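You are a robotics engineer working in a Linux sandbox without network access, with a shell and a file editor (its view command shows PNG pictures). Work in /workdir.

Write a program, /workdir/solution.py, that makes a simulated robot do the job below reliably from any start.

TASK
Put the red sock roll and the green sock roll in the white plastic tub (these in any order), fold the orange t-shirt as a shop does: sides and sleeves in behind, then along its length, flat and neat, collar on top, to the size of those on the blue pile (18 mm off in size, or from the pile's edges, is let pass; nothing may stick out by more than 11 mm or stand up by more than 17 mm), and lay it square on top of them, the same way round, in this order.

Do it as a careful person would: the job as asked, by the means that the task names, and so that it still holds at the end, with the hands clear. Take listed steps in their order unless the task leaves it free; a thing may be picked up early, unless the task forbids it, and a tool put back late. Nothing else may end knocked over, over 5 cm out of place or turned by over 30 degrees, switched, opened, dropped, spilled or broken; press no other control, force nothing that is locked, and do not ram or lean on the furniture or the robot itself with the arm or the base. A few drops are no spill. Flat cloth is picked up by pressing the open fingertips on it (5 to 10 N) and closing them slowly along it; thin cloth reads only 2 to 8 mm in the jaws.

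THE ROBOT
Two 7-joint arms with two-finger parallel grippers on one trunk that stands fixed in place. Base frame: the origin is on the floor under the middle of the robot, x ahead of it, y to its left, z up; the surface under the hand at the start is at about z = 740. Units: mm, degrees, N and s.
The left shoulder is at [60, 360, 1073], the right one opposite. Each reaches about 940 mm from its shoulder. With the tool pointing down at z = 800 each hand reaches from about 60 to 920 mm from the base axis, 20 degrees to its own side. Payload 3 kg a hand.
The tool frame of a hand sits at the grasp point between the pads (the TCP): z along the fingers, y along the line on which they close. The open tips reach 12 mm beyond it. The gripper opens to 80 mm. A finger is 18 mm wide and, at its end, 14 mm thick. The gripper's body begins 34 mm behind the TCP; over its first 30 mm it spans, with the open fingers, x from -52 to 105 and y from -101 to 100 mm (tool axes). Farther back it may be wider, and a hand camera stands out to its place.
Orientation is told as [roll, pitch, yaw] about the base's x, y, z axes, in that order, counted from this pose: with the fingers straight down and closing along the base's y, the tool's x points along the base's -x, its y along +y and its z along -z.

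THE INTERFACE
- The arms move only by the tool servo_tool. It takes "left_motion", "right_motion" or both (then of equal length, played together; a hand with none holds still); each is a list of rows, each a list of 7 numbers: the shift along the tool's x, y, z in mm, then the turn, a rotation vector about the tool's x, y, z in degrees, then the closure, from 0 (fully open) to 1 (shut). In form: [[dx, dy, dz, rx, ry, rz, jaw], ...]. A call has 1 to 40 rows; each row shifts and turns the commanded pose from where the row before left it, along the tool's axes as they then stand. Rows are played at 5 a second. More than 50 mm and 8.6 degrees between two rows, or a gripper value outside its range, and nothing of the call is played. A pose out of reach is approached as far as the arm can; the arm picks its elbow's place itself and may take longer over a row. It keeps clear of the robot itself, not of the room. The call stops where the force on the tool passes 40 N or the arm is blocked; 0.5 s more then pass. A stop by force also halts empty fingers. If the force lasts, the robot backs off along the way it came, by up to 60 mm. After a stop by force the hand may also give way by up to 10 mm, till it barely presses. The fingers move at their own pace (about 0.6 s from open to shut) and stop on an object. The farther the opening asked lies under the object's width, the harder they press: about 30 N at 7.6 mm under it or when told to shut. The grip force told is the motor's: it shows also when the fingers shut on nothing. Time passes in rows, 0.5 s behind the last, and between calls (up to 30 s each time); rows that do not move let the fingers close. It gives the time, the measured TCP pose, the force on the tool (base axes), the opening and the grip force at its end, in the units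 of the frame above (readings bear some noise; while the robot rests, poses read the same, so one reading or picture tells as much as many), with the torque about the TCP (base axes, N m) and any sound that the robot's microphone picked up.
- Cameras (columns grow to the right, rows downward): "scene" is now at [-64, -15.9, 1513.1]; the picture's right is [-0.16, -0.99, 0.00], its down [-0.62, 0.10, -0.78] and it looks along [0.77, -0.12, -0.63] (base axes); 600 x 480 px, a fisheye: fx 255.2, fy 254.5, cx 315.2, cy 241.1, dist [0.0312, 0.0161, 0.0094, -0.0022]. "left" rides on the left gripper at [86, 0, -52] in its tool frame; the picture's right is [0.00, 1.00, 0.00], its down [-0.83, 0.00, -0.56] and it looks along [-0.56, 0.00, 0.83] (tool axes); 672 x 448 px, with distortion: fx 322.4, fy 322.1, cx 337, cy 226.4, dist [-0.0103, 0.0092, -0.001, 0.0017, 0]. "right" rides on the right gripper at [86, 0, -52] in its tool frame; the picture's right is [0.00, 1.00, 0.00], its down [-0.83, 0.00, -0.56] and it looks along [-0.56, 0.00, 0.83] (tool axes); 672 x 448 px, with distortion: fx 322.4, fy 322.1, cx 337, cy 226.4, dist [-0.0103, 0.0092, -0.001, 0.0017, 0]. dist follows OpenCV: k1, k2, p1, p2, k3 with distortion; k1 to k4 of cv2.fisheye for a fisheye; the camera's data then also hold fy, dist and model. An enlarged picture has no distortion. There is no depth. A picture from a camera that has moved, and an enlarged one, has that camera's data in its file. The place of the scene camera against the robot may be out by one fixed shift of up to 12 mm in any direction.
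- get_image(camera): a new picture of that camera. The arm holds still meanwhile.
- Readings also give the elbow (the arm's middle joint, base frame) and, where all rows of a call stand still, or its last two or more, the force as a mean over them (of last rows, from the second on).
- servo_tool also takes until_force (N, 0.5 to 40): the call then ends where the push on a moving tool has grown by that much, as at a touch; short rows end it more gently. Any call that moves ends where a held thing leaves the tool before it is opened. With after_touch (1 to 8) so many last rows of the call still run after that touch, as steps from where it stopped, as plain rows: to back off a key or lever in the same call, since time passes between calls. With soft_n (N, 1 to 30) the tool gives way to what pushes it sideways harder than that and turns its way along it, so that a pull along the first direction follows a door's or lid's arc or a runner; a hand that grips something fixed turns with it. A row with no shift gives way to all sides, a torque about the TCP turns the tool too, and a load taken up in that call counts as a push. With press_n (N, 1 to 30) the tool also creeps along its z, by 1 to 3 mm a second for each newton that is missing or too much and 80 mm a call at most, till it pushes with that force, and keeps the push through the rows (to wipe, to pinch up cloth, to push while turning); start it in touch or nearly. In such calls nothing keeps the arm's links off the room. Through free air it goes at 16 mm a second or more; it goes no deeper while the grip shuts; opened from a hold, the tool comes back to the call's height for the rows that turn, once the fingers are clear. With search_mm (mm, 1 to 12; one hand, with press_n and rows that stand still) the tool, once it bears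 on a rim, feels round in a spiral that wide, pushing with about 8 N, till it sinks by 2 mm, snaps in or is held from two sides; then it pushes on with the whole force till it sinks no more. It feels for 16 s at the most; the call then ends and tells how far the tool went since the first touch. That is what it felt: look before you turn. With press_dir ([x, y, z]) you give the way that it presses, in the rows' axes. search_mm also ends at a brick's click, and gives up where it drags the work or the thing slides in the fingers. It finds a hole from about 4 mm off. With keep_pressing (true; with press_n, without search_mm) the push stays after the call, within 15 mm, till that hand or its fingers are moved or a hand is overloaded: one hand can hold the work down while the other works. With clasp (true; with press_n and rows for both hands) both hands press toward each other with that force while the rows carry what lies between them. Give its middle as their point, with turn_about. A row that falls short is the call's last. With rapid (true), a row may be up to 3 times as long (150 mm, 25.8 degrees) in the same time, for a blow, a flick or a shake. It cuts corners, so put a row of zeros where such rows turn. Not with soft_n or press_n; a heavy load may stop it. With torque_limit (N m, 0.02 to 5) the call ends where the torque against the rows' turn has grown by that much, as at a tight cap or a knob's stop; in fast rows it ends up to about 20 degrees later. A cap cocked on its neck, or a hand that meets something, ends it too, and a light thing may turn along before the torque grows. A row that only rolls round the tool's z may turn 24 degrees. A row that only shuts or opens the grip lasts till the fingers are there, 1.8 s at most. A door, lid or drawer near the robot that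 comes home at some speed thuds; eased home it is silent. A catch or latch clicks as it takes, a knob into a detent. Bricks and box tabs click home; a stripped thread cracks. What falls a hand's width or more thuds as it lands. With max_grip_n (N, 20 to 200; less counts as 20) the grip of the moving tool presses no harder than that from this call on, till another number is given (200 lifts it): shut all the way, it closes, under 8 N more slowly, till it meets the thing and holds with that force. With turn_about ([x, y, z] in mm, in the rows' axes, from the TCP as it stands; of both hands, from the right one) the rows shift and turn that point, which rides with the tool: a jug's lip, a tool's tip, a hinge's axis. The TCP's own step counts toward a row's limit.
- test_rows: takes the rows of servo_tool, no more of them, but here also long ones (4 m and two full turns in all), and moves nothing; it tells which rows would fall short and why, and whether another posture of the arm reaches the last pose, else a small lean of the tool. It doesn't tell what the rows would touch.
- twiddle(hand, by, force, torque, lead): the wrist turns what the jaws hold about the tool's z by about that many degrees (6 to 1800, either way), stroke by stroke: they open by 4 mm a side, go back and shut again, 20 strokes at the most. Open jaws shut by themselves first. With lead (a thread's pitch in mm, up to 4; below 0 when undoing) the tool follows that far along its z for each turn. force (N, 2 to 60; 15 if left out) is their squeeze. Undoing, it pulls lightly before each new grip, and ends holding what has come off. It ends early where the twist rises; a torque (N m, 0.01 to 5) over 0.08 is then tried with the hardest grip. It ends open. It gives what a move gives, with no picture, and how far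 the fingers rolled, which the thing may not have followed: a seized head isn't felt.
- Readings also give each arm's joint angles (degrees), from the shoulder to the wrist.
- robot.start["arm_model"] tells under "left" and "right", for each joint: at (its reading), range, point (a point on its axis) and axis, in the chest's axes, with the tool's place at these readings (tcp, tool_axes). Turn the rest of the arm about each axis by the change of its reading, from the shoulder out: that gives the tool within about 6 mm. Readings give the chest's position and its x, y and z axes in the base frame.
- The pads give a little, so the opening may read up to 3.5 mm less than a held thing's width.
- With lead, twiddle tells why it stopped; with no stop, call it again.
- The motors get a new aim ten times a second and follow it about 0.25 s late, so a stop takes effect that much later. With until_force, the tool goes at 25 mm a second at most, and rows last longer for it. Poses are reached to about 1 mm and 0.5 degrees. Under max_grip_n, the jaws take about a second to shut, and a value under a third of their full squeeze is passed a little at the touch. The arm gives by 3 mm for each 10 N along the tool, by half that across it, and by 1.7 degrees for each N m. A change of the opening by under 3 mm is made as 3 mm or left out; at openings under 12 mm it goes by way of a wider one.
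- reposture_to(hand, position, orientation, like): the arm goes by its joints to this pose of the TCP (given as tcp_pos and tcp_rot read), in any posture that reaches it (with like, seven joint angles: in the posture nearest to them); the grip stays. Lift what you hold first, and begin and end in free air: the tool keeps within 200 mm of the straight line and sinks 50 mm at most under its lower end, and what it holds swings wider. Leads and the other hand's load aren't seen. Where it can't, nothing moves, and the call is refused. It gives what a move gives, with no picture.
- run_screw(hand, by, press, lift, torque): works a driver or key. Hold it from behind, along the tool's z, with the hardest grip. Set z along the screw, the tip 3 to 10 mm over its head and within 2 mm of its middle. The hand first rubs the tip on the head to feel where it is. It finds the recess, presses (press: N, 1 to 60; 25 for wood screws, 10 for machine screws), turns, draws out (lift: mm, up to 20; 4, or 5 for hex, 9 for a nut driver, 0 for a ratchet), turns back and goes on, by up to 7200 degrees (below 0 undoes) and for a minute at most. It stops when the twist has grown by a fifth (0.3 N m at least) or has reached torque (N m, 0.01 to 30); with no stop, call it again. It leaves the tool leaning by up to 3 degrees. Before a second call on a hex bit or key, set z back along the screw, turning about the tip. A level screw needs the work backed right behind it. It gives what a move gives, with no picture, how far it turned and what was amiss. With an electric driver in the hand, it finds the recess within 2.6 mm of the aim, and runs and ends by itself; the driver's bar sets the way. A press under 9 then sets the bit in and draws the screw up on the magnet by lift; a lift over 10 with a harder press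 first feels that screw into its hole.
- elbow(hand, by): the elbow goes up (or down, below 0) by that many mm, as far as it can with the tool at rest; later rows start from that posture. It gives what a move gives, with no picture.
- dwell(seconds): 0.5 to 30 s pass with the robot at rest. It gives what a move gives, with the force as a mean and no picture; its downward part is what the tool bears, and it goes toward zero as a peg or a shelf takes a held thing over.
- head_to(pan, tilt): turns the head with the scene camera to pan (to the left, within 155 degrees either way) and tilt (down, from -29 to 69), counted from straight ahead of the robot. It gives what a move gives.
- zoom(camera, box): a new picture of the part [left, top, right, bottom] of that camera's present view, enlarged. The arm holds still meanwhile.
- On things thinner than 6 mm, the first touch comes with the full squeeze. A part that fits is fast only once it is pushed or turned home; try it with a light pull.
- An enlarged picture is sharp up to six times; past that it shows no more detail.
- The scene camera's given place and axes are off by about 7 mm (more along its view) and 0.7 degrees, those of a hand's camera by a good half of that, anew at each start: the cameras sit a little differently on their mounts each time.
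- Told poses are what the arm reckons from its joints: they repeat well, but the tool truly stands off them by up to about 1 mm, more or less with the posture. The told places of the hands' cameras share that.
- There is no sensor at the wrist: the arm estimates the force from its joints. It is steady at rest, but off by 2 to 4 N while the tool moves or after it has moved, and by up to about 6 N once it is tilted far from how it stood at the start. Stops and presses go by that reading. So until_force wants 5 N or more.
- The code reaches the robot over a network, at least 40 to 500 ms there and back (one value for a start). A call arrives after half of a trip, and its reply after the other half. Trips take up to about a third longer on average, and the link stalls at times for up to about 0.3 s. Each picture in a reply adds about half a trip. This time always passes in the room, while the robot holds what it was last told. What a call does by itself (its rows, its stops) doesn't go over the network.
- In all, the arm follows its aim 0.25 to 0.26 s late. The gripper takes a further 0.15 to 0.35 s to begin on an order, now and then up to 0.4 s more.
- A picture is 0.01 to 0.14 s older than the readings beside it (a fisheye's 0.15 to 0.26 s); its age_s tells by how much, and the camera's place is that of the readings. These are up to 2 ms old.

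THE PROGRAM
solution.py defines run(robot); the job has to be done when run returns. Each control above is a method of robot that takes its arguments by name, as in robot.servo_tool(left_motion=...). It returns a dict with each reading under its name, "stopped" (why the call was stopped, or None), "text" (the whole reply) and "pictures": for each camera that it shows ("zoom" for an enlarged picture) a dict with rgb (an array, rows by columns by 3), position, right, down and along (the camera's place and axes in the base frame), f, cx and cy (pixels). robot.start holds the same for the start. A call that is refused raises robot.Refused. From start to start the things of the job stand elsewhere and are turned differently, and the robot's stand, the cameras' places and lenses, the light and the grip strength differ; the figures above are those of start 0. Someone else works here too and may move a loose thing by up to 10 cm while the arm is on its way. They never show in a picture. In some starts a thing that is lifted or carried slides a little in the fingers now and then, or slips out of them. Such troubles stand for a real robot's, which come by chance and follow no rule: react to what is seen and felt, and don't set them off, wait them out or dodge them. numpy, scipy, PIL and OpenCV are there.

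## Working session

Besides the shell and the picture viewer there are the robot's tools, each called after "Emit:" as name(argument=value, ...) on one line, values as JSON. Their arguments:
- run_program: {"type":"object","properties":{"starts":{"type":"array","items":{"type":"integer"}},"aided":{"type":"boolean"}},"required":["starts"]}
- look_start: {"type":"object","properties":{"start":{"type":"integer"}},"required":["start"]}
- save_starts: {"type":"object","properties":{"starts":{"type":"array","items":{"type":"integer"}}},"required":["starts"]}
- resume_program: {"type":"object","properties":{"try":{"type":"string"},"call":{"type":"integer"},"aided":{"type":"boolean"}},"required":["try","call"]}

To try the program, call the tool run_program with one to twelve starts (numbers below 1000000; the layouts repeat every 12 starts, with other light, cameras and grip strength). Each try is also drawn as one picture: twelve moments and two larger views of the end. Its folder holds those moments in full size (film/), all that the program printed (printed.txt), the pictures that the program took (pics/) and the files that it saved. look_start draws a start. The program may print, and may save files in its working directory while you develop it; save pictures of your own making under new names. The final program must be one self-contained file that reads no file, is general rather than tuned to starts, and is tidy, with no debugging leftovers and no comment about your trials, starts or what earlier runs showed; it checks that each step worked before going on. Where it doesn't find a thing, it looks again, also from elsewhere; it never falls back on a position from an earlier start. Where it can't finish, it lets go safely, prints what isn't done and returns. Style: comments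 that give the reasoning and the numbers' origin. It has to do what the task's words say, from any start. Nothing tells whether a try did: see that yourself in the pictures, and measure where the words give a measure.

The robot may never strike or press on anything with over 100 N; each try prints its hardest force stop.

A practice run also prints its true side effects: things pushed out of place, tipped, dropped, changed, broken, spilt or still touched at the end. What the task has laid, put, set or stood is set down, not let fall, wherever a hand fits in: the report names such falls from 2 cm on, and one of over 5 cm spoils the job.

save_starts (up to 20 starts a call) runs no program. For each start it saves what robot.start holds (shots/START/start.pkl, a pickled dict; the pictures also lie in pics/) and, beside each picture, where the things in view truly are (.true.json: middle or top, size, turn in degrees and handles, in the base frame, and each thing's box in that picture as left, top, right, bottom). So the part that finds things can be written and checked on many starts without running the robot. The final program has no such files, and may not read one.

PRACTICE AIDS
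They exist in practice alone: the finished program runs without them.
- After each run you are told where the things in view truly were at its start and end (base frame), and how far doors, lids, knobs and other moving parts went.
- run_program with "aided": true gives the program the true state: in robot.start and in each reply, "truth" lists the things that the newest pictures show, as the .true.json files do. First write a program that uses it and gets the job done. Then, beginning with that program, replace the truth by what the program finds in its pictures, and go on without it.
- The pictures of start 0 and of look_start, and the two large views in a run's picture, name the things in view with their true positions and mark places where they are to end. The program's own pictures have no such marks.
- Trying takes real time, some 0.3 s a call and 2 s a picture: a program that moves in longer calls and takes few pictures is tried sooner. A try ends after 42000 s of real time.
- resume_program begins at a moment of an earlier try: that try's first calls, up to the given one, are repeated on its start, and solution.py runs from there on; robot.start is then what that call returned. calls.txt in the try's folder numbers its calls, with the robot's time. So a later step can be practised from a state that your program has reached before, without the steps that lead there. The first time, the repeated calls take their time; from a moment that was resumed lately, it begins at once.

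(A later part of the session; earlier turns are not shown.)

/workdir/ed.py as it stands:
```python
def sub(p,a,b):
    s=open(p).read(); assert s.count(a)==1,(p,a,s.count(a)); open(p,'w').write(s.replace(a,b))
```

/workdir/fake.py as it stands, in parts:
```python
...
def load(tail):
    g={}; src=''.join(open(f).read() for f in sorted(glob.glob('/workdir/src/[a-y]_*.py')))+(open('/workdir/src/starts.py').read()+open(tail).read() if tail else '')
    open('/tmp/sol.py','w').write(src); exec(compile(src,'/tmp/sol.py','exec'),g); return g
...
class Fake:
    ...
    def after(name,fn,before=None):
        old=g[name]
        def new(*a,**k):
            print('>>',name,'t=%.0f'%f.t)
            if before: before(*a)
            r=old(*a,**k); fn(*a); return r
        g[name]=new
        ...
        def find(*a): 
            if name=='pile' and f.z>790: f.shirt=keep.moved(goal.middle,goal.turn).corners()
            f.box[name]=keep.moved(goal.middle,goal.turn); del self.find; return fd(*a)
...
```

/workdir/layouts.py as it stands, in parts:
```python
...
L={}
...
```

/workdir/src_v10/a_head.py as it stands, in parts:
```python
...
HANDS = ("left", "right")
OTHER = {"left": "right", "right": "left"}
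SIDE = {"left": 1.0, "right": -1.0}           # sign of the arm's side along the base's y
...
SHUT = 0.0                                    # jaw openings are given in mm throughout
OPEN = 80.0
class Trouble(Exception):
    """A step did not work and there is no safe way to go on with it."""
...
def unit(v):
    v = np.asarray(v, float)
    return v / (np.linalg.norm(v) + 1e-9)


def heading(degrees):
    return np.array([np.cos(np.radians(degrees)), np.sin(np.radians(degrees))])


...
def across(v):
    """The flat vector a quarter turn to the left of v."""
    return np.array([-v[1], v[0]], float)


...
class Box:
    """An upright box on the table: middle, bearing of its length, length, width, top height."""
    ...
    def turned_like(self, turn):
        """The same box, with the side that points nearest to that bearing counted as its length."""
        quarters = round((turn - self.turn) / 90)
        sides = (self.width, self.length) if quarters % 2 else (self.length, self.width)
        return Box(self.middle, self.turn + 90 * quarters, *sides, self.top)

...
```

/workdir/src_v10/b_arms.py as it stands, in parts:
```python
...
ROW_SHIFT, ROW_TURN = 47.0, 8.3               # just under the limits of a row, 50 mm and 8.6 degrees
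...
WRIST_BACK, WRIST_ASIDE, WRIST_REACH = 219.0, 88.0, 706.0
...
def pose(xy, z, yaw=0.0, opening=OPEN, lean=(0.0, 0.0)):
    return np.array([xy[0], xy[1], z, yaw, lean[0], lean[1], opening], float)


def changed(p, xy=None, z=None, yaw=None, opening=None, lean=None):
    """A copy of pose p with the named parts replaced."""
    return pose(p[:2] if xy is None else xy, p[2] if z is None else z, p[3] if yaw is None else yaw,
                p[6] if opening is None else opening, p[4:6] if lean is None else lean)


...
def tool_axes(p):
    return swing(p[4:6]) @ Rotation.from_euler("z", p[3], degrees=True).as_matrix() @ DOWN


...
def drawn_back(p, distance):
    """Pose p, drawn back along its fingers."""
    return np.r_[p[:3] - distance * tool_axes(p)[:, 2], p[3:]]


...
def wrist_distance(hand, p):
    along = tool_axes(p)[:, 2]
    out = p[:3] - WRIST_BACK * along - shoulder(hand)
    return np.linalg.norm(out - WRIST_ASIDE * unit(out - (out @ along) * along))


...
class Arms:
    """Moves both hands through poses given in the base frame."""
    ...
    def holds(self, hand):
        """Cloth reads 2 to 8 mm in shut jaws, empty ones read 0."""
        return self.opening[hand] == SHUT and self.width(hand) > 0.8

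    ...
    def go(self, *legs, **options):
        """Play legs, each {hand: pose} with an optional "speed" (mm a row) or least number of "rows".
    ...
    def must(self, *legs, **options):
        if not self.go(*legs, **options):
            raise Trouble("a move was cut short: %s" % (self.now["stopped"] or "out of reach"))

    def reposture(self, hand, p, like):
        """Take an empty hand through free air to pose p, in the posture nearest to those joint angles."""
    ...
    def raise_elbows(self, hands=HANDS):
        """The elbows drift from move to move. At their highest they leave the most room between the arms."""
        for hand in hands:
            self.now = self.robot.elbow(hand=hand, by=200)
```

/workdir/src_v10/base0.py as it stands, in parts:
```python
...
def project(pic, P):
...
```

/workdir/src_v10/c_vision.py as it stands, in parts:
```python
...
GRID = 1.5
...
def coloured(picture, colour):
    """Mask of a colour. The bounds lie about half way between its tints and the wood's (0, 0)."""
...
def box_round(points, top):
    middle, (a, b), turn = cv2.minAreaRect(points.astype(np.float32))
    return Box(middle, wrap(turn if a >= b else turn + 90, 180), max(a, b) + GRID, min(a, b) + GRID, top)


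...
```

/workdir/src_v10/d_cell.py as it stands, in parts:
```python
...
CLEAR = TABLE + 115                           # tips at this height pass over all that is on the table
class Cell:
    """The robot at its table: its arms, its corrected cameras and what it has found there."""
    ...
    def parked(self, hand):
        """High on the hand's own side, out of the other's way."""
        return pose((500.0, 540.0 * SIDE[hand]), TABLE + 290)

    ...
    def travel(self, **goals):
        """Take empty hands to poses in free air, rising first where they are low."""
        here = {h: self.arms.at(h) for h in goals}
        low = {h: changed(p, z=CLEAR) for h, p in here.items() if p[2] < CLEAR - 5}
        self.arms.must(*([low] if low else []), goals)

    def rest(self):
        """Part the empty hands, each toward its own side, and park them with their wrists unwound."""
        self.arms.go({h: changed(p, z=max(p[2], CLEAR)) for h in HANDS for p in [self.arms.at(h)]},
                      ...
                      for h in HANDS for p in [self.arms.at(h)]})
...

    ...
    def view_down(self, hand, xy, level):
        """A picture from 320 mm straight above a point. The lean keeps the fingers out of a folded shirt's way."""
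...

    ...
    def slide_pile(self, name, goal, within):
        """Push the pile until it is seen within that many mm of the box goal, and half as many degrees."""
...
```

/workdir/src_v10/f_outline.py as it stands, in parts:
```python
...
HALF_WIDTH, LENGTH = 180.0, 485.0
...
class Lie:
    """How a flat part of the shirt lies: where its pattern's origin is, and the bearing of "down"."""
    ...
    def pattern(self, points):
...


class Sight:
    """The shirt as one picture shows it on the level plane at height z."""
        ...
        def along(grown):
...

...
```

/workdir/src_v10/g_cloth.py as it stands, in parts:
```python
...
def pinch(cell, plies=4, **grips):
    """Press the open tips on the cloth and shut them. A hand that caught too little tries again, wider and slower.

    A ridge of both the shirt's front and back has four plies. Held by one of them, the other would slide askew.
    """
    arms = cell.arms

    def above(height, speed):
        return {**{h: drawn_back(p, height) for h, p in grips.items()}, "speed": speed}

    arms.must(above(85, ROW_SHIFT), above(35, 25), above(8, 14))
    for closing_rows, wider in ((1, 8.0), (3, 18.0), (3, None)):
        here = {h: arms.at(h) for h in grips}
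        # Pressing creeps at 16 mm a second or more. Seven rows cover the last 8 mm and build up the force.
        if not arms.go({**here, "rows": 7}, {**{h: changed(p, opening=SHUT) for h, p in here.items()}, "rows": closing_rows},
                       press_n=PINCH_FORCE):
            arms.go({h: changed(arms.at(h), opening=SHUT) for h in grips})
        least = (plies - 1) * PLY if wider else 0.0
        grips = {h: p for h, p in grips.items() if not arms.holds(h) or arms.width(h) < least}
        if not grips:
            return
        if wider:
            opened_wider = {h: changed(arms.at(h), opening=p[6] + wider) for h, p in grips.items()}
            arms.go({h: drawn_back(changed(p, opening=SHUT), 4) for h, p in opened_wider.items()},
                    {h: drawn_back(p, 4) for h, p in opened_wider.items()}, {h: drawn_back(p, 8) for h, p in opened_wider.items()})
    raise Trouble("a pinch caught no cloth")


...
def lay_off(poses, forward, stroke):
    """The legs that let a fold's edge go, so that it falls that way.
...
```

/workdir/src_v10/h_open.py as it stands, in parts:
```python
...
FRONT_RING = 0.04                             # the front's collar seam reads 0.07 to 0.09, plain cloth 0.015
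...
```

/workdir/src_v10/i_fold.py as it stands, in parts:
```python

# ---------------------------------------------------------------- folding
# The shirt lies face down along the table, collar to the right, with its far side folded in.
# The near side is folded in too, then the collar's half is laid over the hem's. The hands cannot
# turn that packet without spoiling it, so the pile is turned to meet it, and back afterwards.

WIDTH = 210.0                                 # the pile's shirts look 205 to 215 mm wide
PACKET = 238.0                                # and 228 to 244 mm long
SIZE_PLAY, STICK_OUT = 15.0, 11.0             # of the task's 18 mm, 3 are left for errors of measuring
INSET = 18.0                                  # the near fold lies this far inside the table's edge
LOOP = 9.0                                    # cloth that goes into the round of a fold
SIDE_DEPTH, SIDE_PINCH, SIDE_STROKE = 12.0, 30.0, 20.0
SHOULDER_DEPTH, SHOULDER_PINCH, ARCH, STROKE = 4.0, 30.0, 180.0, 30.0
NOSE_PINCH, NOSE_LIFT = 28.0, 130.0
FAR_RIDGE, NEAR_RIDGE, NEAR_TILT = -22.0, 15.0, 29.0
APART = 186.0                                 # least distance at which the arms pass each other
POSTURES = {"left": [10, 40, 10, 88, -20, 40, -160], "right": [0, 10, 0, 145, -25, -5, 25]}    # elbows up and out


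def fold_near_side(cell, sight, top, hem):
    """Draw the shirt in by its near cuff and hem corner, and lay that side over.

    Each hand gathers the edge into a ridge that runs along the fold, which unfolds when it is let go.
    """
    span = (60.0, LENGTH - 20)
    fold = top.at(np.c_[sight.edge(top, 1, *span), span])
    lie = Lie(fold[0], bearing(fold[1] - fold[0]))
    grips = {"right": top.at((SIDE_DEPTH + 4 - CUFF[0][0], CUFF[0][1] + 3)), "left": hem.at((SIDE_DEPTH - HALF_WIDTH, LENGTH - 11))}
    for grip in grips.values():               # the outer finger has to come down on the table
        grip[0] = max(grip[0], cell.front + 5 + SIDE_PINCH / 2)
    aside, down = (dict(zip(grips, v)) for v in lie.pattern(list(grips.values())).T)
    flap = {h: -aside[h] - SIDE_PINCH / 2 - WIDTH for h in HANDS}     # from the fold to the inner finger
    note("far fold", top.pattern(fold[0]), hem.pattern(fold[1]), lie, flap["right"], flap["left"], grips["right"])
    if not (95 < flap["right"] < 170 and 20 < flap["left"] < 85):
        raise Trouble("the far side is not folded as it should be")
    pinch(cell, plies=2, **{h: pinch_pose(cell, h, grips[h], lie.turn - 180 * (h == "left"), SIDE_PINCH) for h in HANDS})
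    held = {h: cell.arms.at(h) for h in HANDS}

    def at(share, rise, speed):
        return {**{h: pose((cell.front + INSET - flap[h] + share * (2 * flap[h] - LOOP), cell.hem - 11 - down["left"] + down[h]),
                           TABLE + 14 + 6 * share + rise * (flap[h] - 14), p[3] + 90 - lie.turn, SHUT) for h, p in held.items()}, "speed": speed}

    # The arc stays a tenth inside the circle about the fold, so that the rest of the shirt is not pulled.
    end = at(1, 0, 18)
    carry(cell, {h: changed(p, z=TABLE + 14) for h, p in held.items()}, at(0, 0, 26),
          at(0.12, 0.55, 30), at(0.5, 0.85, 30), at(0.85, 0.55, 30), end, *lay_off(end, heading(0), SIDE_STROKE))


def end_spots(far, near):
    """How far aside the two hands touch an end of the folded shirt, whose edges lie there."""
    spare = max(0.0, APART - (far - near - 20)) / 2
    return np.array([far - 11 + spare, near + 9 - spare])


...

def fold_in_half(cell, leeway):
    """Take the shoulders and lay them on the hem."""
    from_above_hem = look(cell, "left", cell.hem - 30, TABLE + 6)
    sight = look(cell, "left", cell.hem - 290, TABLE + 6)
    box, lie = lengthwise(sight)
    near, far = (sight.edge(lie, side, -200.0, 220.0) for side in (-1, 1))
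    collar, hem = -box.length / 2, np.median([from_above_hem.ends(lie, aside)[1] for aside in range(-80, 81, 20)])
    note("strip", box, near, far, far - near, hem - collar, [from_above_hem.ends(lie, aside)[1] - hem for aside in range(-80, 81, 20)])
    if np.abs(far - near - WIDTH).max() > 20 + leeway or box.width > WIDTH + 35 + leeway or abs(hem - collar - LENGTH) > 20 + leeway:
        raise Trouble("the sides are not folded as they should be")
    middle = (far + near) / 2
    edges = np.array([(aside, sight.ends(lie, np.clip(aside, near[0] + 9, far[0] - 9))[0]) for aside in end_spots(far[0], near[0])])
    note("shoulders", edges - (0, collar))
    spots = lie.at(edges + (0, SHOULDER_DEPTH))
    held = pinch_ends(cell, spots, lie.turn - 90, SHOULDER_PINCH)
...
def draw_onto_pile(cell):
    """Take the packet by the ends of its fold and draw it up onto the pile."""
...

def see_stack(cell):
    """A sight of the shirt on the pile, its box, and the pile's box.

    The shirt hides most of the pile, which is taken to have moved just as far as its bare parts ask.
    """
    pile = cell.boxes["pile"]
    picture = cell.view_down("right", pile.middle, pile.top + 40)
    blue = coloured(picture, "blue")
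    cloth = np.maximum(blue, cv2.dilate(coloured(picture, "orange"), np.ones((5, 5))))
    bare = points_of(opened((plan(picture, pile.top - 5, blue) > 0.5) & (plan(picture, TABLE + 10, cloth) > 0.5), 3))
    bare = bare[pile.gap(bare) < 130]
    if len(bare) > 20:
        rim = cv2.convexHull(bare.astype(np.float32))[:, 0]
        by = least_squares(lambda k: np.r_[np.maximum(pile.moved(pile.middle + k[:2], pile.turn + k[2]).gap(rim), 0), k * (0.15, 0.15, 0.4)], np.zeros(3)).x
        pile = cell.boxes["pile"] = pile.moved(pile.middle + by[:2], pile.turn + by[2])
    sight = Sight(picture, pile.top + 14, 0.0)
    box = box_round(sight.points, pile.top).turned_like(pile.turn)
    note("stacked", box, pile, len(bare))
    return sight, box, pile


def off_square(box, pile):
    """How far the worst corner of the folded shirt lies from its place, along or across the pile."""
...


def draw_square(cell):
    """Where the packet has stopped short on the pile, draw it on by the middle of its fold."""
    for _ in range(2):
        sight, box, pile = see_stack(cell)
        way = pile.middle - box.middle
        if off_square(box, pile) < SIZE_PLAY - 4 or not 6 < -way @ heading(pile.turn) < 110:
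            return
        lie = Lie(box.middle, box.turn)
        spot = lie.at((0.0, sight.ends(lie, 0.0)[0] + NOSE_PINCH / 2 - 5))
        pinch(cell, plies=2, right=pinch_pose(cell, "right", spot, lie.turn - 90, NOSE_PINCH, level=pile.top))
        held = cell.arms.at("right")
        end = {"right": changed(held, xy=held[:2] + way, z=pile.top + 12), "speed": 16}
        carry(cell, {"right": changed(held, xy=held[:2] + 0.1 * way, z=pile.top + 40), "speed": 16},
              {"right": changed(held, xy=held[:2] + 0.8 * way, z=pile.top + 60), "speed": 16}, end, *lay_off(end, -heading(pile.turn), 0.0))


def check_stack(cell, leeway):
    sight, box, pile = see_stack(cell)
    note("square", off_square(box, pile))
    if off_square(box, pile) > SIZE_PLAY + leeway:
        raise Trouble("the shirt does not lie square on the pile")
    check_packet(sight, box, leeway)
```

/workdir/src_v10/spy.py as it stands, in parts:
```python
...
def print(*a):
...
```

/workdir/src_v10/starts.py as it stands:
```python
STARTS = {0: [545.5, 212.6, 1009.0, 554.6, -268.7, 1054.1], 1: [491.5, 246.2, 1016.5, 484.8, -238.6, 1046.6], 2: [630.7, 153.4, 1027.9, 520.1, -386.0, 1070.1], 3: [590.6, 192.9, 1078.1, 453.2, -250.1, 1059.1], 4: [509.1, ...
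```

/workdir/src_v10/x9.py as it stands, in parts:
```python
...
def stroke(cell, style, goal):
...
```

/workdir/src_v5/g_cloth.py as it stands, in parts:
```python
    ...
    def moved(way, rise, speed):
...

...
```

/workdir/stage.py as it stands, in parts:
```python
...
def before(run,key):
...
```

```bash
cd /workdir && python3 - <<'E'
s=open('src/i_fold.py').read()
head=s[:s.index('def end_spots')]
head=head[head.index('def fold_near_side'):]
new='''

# ---------------------------------------------------------------- folding
# The shirt lies face down along the table, collar to the right, with its far side folded in.
# The near side is folded in too, then the hem is laid on the shoulders, so the sleeves stay flat.
# Held by both corners of its open end, the packet cannot come undone: it is turned over onto the pile.

WIDTH = 210.0                                 # the pile's shirts look 205 to 215 mm wide
PACKET = 238.0                                # and 228 to 244 mm long
SIZE_PLAY, STICK_OUT = 15.0, 11.0             # of the task's 18 mm, 3 are left for errors of measuring
INSET = 18.0                                  # the near fold lies this far inside the table's edge
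LOOP = 9.0                                    # cloth that goes into the round of a fold
SIDE_DEPTH, SIDE_PINCH, SIDE_STROKE = 12.0, 30.0, 20.0
STRIP_END = 290.0                             # the right hand pinches this far left without leaning sideways
APART = 178.0                                 # least distance at which the arms pass each other
STANCE = {"left": (0.0, 0.0, 22.0), "right": (0.0, 0.0, 22.0)}
FAR_POSTURE, NEAR_POSTURE = [10, 40, 10, 88, -20, 40, -160], [0, 10, 0, 145, -25, -5, 25]    # elbows up and out
CANT = 3.0
HEM_PINCH, HEM_OUT, HEM_STROKE, HEM_SHORT, HEM_LIFT = 36.0, 2.0, 25.0, 8.0, 230.0
END_PINCH, END_OUT, END_STROKE, END_HEIGHT, END_CANT = 58.0, 2.0, 40.0, 24.0, 0.0
ROOM = 85.0


'''+head.replace('cell.hem - 11','STRIP_END - 11')+'''def pinch_end(cell, far, sight, lie, sides, end, opening, beyond, plies):
    """Pinch both corners of the right (0) or left (1) end of the folded shirt, the hand far behind the other.

    The outer fingers come down beyond the edge. Returns the poses, and how much cloth lies past the
    inner fingers. The arms pass each other only with their cameras turned away from each other, if the
    far hand leans no more than its reach needs and the near one leans back.
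    """
    arms, inward = cell.arms, 1 - 2 * end
    asides = np.mean(sides) + np.array([0.5, -0.5]) * max(APART, sides[1] - sides[0] - 36)
    grips = {}
    for hand, aside, turn, least in zip((far, OTHER[far]), asides, STANCE[far], (0.0, STANCE[far][2])):
        spot = lie.at((aside, sight.ends(lie, np.clip(aside, sides[0] + 20, sides[1] - 20))[end] + inward * (opening / 2 - beyond)))
        turn += lie.turn - 90
        # A small cant brings the outer finger down to the table while the inner one is on the cloth.
        # A leaning finger touches with its rear corner.
        poses = [touching(pose(spot + min(tilt, 8) * heading(turn), TABLE, turn - 180 * SIDE[hand] * (hand == far), opening,
                               inward * CANT * across(heading(turn)) + tilt * heading(turn))) for tilt in np.arange(least, 36.0)]
        grips[hand] = next((p for p in poses if wrist_distance(hand, p) <= WRIST_REACH - 7), poses[-1])
    ready = {h: changed(p, xy=p[:2] + (0, 150 * SIDE[h]), z=CLEAR + 60) for h, p in grips.items()}
    for hand in sorted(HANDS, key=lambda h: -SIDE[h] * ready[h][1]):
        arms.reposture(hand, ready[hand], FAR_POSTURE if hand == far else NEAR_POSTURE)
    arms.must(ready)
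    arms.raise_elbows()
    used = pinch(cell, plies, **grips)
    return {h: arms.at(h) for h in HANDS}, {h: (opening + used[h]) / 2 - beyond for h in HANDS}


def lengthwise(sight):
    """The box round a folded shirt that lies along the table, and a lie at its middle."""
    box = box_round(sight.points, TABLE).turned_like(90.0)
    return box, Lie(box.middle, box.turn)


def shifted(held, before, after, places, **leg):
    """A leg that takes hands, held on a lie before, to places (aside, down, z) on the lie after, turned with it."""
    turn = after.turn - before.turn
    return {**{h: pose(after.at(places[h][:2]), places[h][2], p[3] + turn, SHUT, p[4] * heading(turn) + p[5] * across(heading(turn)))
               for h, p in held.items()}, **leg}


def see_collar(cell, guess):
    """The lie of the strip's collar end, which the far hand's camera sees past the hem that it holds."""
    sight = Sight(cell.picture("left"), TABLE + 4, cell.front - 20)
    aside, down = guess.pattern(sight.points).T
    tips = np.percentile(down[np.abs(aside) < 80], 0.1) - GRID / 2
    band = aside[(down > tips + 40) & (down < tips + 70)]
    return Lie(guess.at((np.percentile(band, [0.5, 99.5]).mean(), tips)), guess.turn)


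def fold_in_half(cell, leeway):
    """Take the hem and lay it on the shoulders."""
    sight = look(cell, "left", STRIP_END - 150, TABLE + 8)
    box, lie = lengthwise(sight)
    near, far = (sight.edge(lie, side, -200.0, 220.0) for side in (-1, 1))
    note("strip", box, near, far, far - near, [sight.ends(lie, aside)[1] for aside in range(-80, 81, 20)])
    if np.abs(far - near - WIDTH).max() > 20 + leeway or box.width > WIDTH + 35 + leeway or abs(box.length - LENGTH - 6) > 20 + leeway:
        raise Trouble("the sides are not folded as they should be")
    held, bites = pinch_end(cell, "left", sight, lie, (near[1], far[1]), 1, HEM_PINCH, HEM_OUT, 4)
    asides = {h: lie.pattern(p[:2])[0] - (near[1] + far[1]) / 2 for h, p in held.items()}
    # The cloth in the pinch unfolds forward when it is let go, and the opening hand draws it on by about 0.4 of its stroke.
    ends = {h: HEM_SHORT + bites[h] + 8 + 0.42 * HEM_STROKE for h in HANDS}

    def at(collar, back, height, speed):
        return shifted(held, lie, collar, {h: (asides[h], ends[h] + back, TABLE + height) for h in HANDS}, speed=speed)

    # Lifted high and to the left, the hem draws the strip along, which makes room for the pile.
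    collar = Lie((cell.front + INSET + WIDTH / 2 + 2, 20.0), 90.0)
    carry(cell, {**{h: changed(p, z=TABLE + 30) for h, p in held.items()}, "speed": 16}, at(collar, 305, 110, 34), at(collar, 315, HEM_LIFT, 34),
          at(collar, 215, 212, 38), at(collar, 120, 180, 38))
    # On a low arch the stiff strip would push its own collar along.
    for legs in ([(45, 115, 34)], [(10, 58, 30), (0, 24, 22)]):
        collar = see_collar(cell, collar)
        note("collar", collar)
        legs = [at(collar, *leg) for leg in legs]
        carry(cell, *legs, *(lay_off(legs[-1], -heading(collar.turn), HEM_STROKE) if len(legs) > 1 else []))
    cell.rest()
    return collar


def check_packet(sight, box, leeway):
    """The folded shirt has the pile's size, and nothing sticks out of it."""
    sides = sight.sides(box)
    usual = np.median(sides, axis=1)
    lengths, widths = np.array([box.length, usual[0] + usual[2]]), np.array([box.width, usual[1] + usual[3]])
    out = (np.array([box.length, box.width] * 2) / 2 - usual).max()
    note("neat", box, lengths, widths, out, (usual - sides.min(1)).max())
    if np.abs(lengths - PACKET).max() > SIZE_PLAY + leeway or np.abs(widths - WIDTH - 6).max() > SIZE_PLAY + 2 + leeway:
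        raise Trouble("the shirt is not folded to the pile's size")
    if out > STICK_OUT + leeway or (usual - sides.min(1)).max() > 22 + leeway:
        raise Trouble("the folded shirt's edges are not straight")


def see_packet(cell, collar):
    sight = Sight(cell.view_down("left", collar.at((0.0, 70.0)), TABLE + 40), TABLE + 12, cell.front - 20)
    return sight, *lengthwise(sight)


# ---------------------------------------------------------------- stacking

def bring_pile(cell, collar):
    """Push the pile to within the left hand's reach, but leave room for the hands at the packet's open end."""
    cell.travel(left=cell.parked("left"))
    pile = cell.find("pile", "right")
    goal = pile.moved((min(pile.middle[0], cell.front + 155), collar.origin[1] - ROOM - 15 - pile.width / 2), 3.0)
    cell.slide_pile("pile", goal, 16.0)
    note("pile", cell.boxes["pile"], goal)
    cell.rest()


def left_behind(cell, hand, lie, spot):
    """Whether the hand's camera sees cloth on the table just outside of the spot that it has lifted."""
    picture = cell.picture(hand)
    flat = lie.at(lie.pattern(spot) + np.mgrid[-15:16:3.0, -10:6:3.0].reshape(2, -1).T)
    columns, rows = project(picture, np.c_[flat, np.full(len(flat), TABLE + 3)])
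    share = map_coordinates(coloured(picture, "orange"), [rows, columns], order=1).mean()
    note("behind", share)
    return share > 0.25


def turn_onto_pile(cell, collar):
    """Take the packet by the corners of its open end, and turn it over onto the pile."""
    for deeper in (0.0, 14.0, None):
        if deeper is None:
            raise Trouble("the shoulders do not come up with the hem")
        sight, box, lie = see_packet(cell, collar)
        near, far = (sight.edge(lie, side, -90.0, 90.0) for side in (-1, 1))
        note("packet", box, near, far, far - near, [sight.ends(lie, a) for a in (-85, -57, 0, 57, 85)], lie.pattern(collar.origin))
        held, bites = pinch_end(cell, "right", sight, lie, (near[0], far[0]), 0, END_PINCH + deeper, END_OUT, 4)
        places = {h: lie.pattern(p[:2]) for h, p in held.items()}

        def lifted(on, height, speed):
            return shifted(held, lie, lie, {h: (places[h][0], places[h][1] + on, TABLE + height) for h in HANDS}, speed=speed)

        carry(cell, lifted(3, 25, 14), lifted(35, 95, 26))
        if not any([left_behind(cell, h, lie, held[h][:2]) for h in HANDS]):
            break
        back = shifted(held, lie, lie, {h: (places[h][0], places[h][1] + bites[h] / 2 + 16, TABLE + 24) for h in HANDS}, speed=20)
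        carry(cell, back, *lay_off(back, -heading(lie.turn), HEM_STROKE))
        cell.rest()
    pile = cell.boxes["pile"]
    hang = box.length - np.mean(list(bites.values()))
    asides = {h: places[h][0] - (near[0] + far[0]) / 2 for h in HANDS}
    ends = {h: box.length / 2 - bites[h] - 8 - 0.3 * END_STROKE for h in HANDS}
    top = pile.top - TABLE + hang + 22
    begin, goal = Lie(lie.at(((near[0] + far[0]) / 2, places["left"][1] + 50)), lie.turn), Lie(pile.middle, pile.turn)
    above = goal.at((0.0, -box.length / 2 - 20))

    def turning(share):
        between = Lie(begin.origin + share * (above - begin.origin), begin.turn + share * (goal.turn - begin.turn))
        return shifted(held, lie, between, {h: (asides[h], 0.0, TABLE + top) for h in HANDS}, speed=32)

    def laying(back, height, speed):
        leg = shifted(held, lie, goal, {h: (asides[h], ends[h] - back * hang, pile.top + max(height * hang, END_HEIGHT)) for h in HANDS}, speed=speed)
        cant = (CANT + END_CANT * (1 - height)) * heading(goal.turn)
        return {**leg, **{h: changed(leg[h], lean=leg[h][4:6] - cant) for h in HANDS}}

    # The fold comes down 20 mm short of its place, and is drawn there while the hands still bear most of the weight.
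    # The rest of the way is that of a hanging chain that is laid down without sliding.
    carry(cell, lifted(50, 170, 34), *(turning(share) for share in np.linspace(0, 1, 7)))
    end = laying(0, 0, 18)
    carry(cell, laying(1.04, 0.97, 20), laying(0.74, 0.86, 30), laying(0.41, 0.65, 30), laying(0.2, 0.43, 30), laying(0.065, 0.24, 24),
          end, *lay_off(end, heading(goal.turn), END_STROKE))
    cell.rest()


'''
tail=s[s.index('def see_stack'):s.index('def draw_square')]
tail+='''def check_stack(cell, leeway):
    sight, box, pile = see_stack(cell)
    end = Lie(box.middle, box.turn)
    ring = max(sight.ring(Lie(end.at((aside, box.length / 2 - 5)), box.turn + 180)) for aside in (-12, 0, 12))
    note("square", off_square(box, pile), ring)
    check_packet(sight, box, leeway)
    if off_square(box, pile) > SIZE_PLAY + leeway:
        raise Trouble("the shirt does not lie square on the pile")
    if ring < FRONT_RING and not leeway:
        raise Trouble("the collar does not lie flat on top")
'''
open('src/i_fold.py','w').write(new+tail)
from ed import sub
sub('src/g_cloth.py','''    arms.must(above(85, ROW_SHIFT), above(35, 25), above(8, 14))
    for closing_rows, wider in ((1, 8.0), (3, 18.0), (3, None)):
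        here = {h: arms.at(h) for h in grips}
''','''    arms.must(above(85, ROW_SHIFT), above(35, 25), above(8, 14))
    used = {}
    for closing_rows, wider in ((1, 8.0), (3, 18.0), (3, None)):
        here = {h: arms.at(h) for h in grips}
        used.update({h: p[6] for h, p in here.items()})
''')
sub('src/g_cloth.py','''        if not grips:
            return
''','''        if not grips:
            return used
''')
sub('src/g_cloth.py','opening=p[6] + wider)','opening=min(p[6] + wider, OPEN))')
sub('src/j_run.py','''    fold_in_half(cell, leeway)
    sight, packet, _ = see_packet(cell)
    check_packet(sight, packet, leeway)
    bring_pile(cell, packet)
    draw_onto_pile(cell)
    draw_square(cell)
''','''    collar = fold_in_half(cell, leeway)
    check_packet(*see_packet(cell, collar)[:2], leeway)
    bring_pile(cell, collar)
    turn_onto_pile(cell, collar)
''')
E
cat > src/x18.py <<'E'

def note(*a): pass
def which(robot):
    return min(STARTS, key=lambda n: np.linalg.norm(np.array(STARTS[n]) - np.r_[robot.start["left_tcp_pos"], robot.start["right_tcp_pos"]]))
Arms.holds = lambda s, h: s.opening[h] == SHUT
TABLE = 740.0 + 62; CLEAR = TABLE + 60
def touching(p, level=None):
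    axes = tool_axes(p)
    return changed(p, z=TABLE + 9 * abs(axes[2, 0]) + (p[6] / 2 + 14) * abs(axes[2, 1]))
class FS:
    def __init__(s, L): s.L = L; s.points = None
    def ends(s, lie, a): return np.array([-s.L / 2, s.L / 2])
    def edge(s, lie, side, a, b): return side * np.array([106.0, 106.0])
WHAT = []
def margin(cell, tag):
    arms = cell.arms; L, R = arms.at("left"), arms.at("right")
    hand = "left" if L[0] < R[0] else "right"; p, q = arms.at(hand), arms.at(OTHER[hand]); d = unit(q[:2] - p[:2]); span = np.linalg.norm(q[:2] - p[:2])
    qs = np.round(arms.now["left_joint angles"]), np.round(arms.now["right_joint angles"])
    for k in range(6, 50, 7):
        ok = arms.go({hand: changed(p, xy=p[:2] + k * d)})
        if not ok or "leant" in arms.now["text"]: break
    print("M", tag, *WHAT, "span %.0f margin %d" % (span, k - 7 * (not ok)), "" if ok else "other arm" in arms.now["text"], *qs)
    arms.go({hand: p})
def pinch(cell, plies=4, **grips):
    cell.arms.must({h: drawn_back(p, 85) for h, p in grips.items()}, grips, {h: changed(p, opening=SHUT) for h, p in grips.items()})
    margin(cell, "pinch")
    return {h: p[6] for h, p in grips.items()}
_carry = carry
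def carry(cell, *legs, **k):
    n = next((i for i, l in enumerate(legs) if any(l[h][6] > 0 for h in HANDS if h in l)), None)
    if n is None: return _carry(cell, *legs, **k)
    _carry(cell, *legs[:n]); margin(cell, "lay"); _carry(cell, *legs[n:])
def look(*a): return FS(485)
def lengthwise(s):
    b = Box((655, STRIP_END - 242), 90.0, 490, 215, 0); return b, Lie(b.middle, 90.0)
def see_collar(cell, guess): return guess
def see_packet(cell, collar):
    b = Box((655, collar.origin[1] + 120), 90.0, 240, 215, 0); return FS(240), b, Lie(b.middle, 90.0)
def left_behind(*a): return False
def run(robot):
    global STRIP_END, APART, HEM_LIFT
    cell = Cell(robot); arms = cell.arms; cell.front = arms.front = 530
    n = which(robot); HEM_LIFT = 200.0
    cell.rest()
    cases = [(y, r, tilt) for y in (250, 290, 320) for r in ((0, 0), (-10, 6), (8, 10), (-14, -6)) for tilt in (12, 19, 26)]
    for STRIP_END, r, tilt in [cases[(n + 12 * k + k) % 12 + 12 * k] for k in range(3)]:
        oy = {250: -20.0, 290: 20.0, 320: 55.0}[STRIP_END]
        STANCE["left"] = (*r, tilt); STANCE["right"] = (-r[0], -r[1], tilt)
        for name, step in (("H", lambda: fold_in_half(cell, 0)), ("B", lambda: turn_onto_pile(cell, Lie((655, oy), 90.0)))):
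            WHAT[:] = [name, STRIP_END if name == "H" else oy, r, tilt]
            cell.boxes["pile"] = Box((685, oy - 205), 3.0, 232, 207, TABLE + 20)
            try: step()
            except Trouble as t:
                print("M FAIL", *WHAT, t, "other arm" in arms.now["text"], arms.at("left")[:4], arms.at("right")[:4])
                try: arms.go({h: changed(arms.at(h), opening=OPEN) for h in HANDS}); cell.rest()
                except Trouble as t: print("let go", t)
E
./build.sh src/starts.py src/x18.py && cat > t_p.py <<'E'
import fake,sys,numpy as np
np.set_printoptions(precision=1,suppress=True,linewidth=200)
g=fake.load(sys.argv[1]); f=fake.Fake(g,int(sys.argv[2])); f.close=1
r0=f.reply
f.reply=lambda:dict(r0(),**{h+'_joint angles':f.q[h] if f.q[h] is not None else [0]*7 for h in('left','right')})
g['run'](f); print(f.t)
E
python3 t_p.py src/x18.py 1 2>&1 | cut -c1-200 | head -40
```

```text
M pinch H 250 (0, 0) 19 span 170 margin 48  [   8.   44.    2.   92.    2.   43. -172.] [ 52.  57.   0.  70. -24.  46.  68.]
M lay H 250 (0, 0) 19 span 170 margin 48  [  19.   50.    3.   79.    1.   51. -159.] [ 43.  36.  -1. 106. -30.  29.  68.]
M pinch B -20.0 (0, 0) 19 span 170 margin 48  [ 36.  32.  -2. 118. -38.  20.  69.] [  26.   60.    3.   63.   -0.   56. -153.]
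M lay B -20.0 (0, 0) 19 span 170 margin 48  [ 31.  65.   7.  51.  11.  53. -60.] [  4.  37.   1.  98.  -0.  45. -89.]
M pinch H 290 (0, 0) 26 span 170 margin 48  [   5.   43.    2.   93.    3.   43. -176.] [ 56.  64.  -1.  60. -30.  48.  74.]
M lay H 290 (0, 0) 26 span 170 margin 48  [  19.   50.    3.   79.    1.   51. -159.] [ 46.  36.  -4. 108. -44.  25.  81.]
M pinch B 20.0 (0, 0) 26 span 173 margin 48  [ 34.  29.  -4. 123. -63.  15.  90.] [  29.   64.    3.   55.   -2.   56. -149.]
M lay B 20.0 (0, 0) 26 span 173 margin 48  [ 25.  56.  10.  69.  20.  43. -71.] [  8.  38.   0.  96.  -4.  46. -82.]
M pinch H 320 (-10, 6) 12 span 170 margin 48  [   1.   43.    3.   94.    1.   43. -187.] [ 58.  68.  -3.  53. -33.  46.  72.]
M lay H 320 (-10, 6) 12 span 170 margin 48  [  19.   50.    3.   78.    1.   52. -169.] [ 47.  35.  -7. 110. -56.  19.  88.]
M pinch B 55.0 (-10, 6) 12 span 178 margin 48  [ 28.  27.   0. 126. -24.  18.  44.] [  32.   65.    2.   56.   -5.   48. -155.]
M lay B 55.0 (-10, 6) 12 span 178 margin 48  [ 27.  56.   6.  65.   8.  54. -67.] [ 13.  38.  -1.  95. -14.  47. -82.]
304.59999999999957
```

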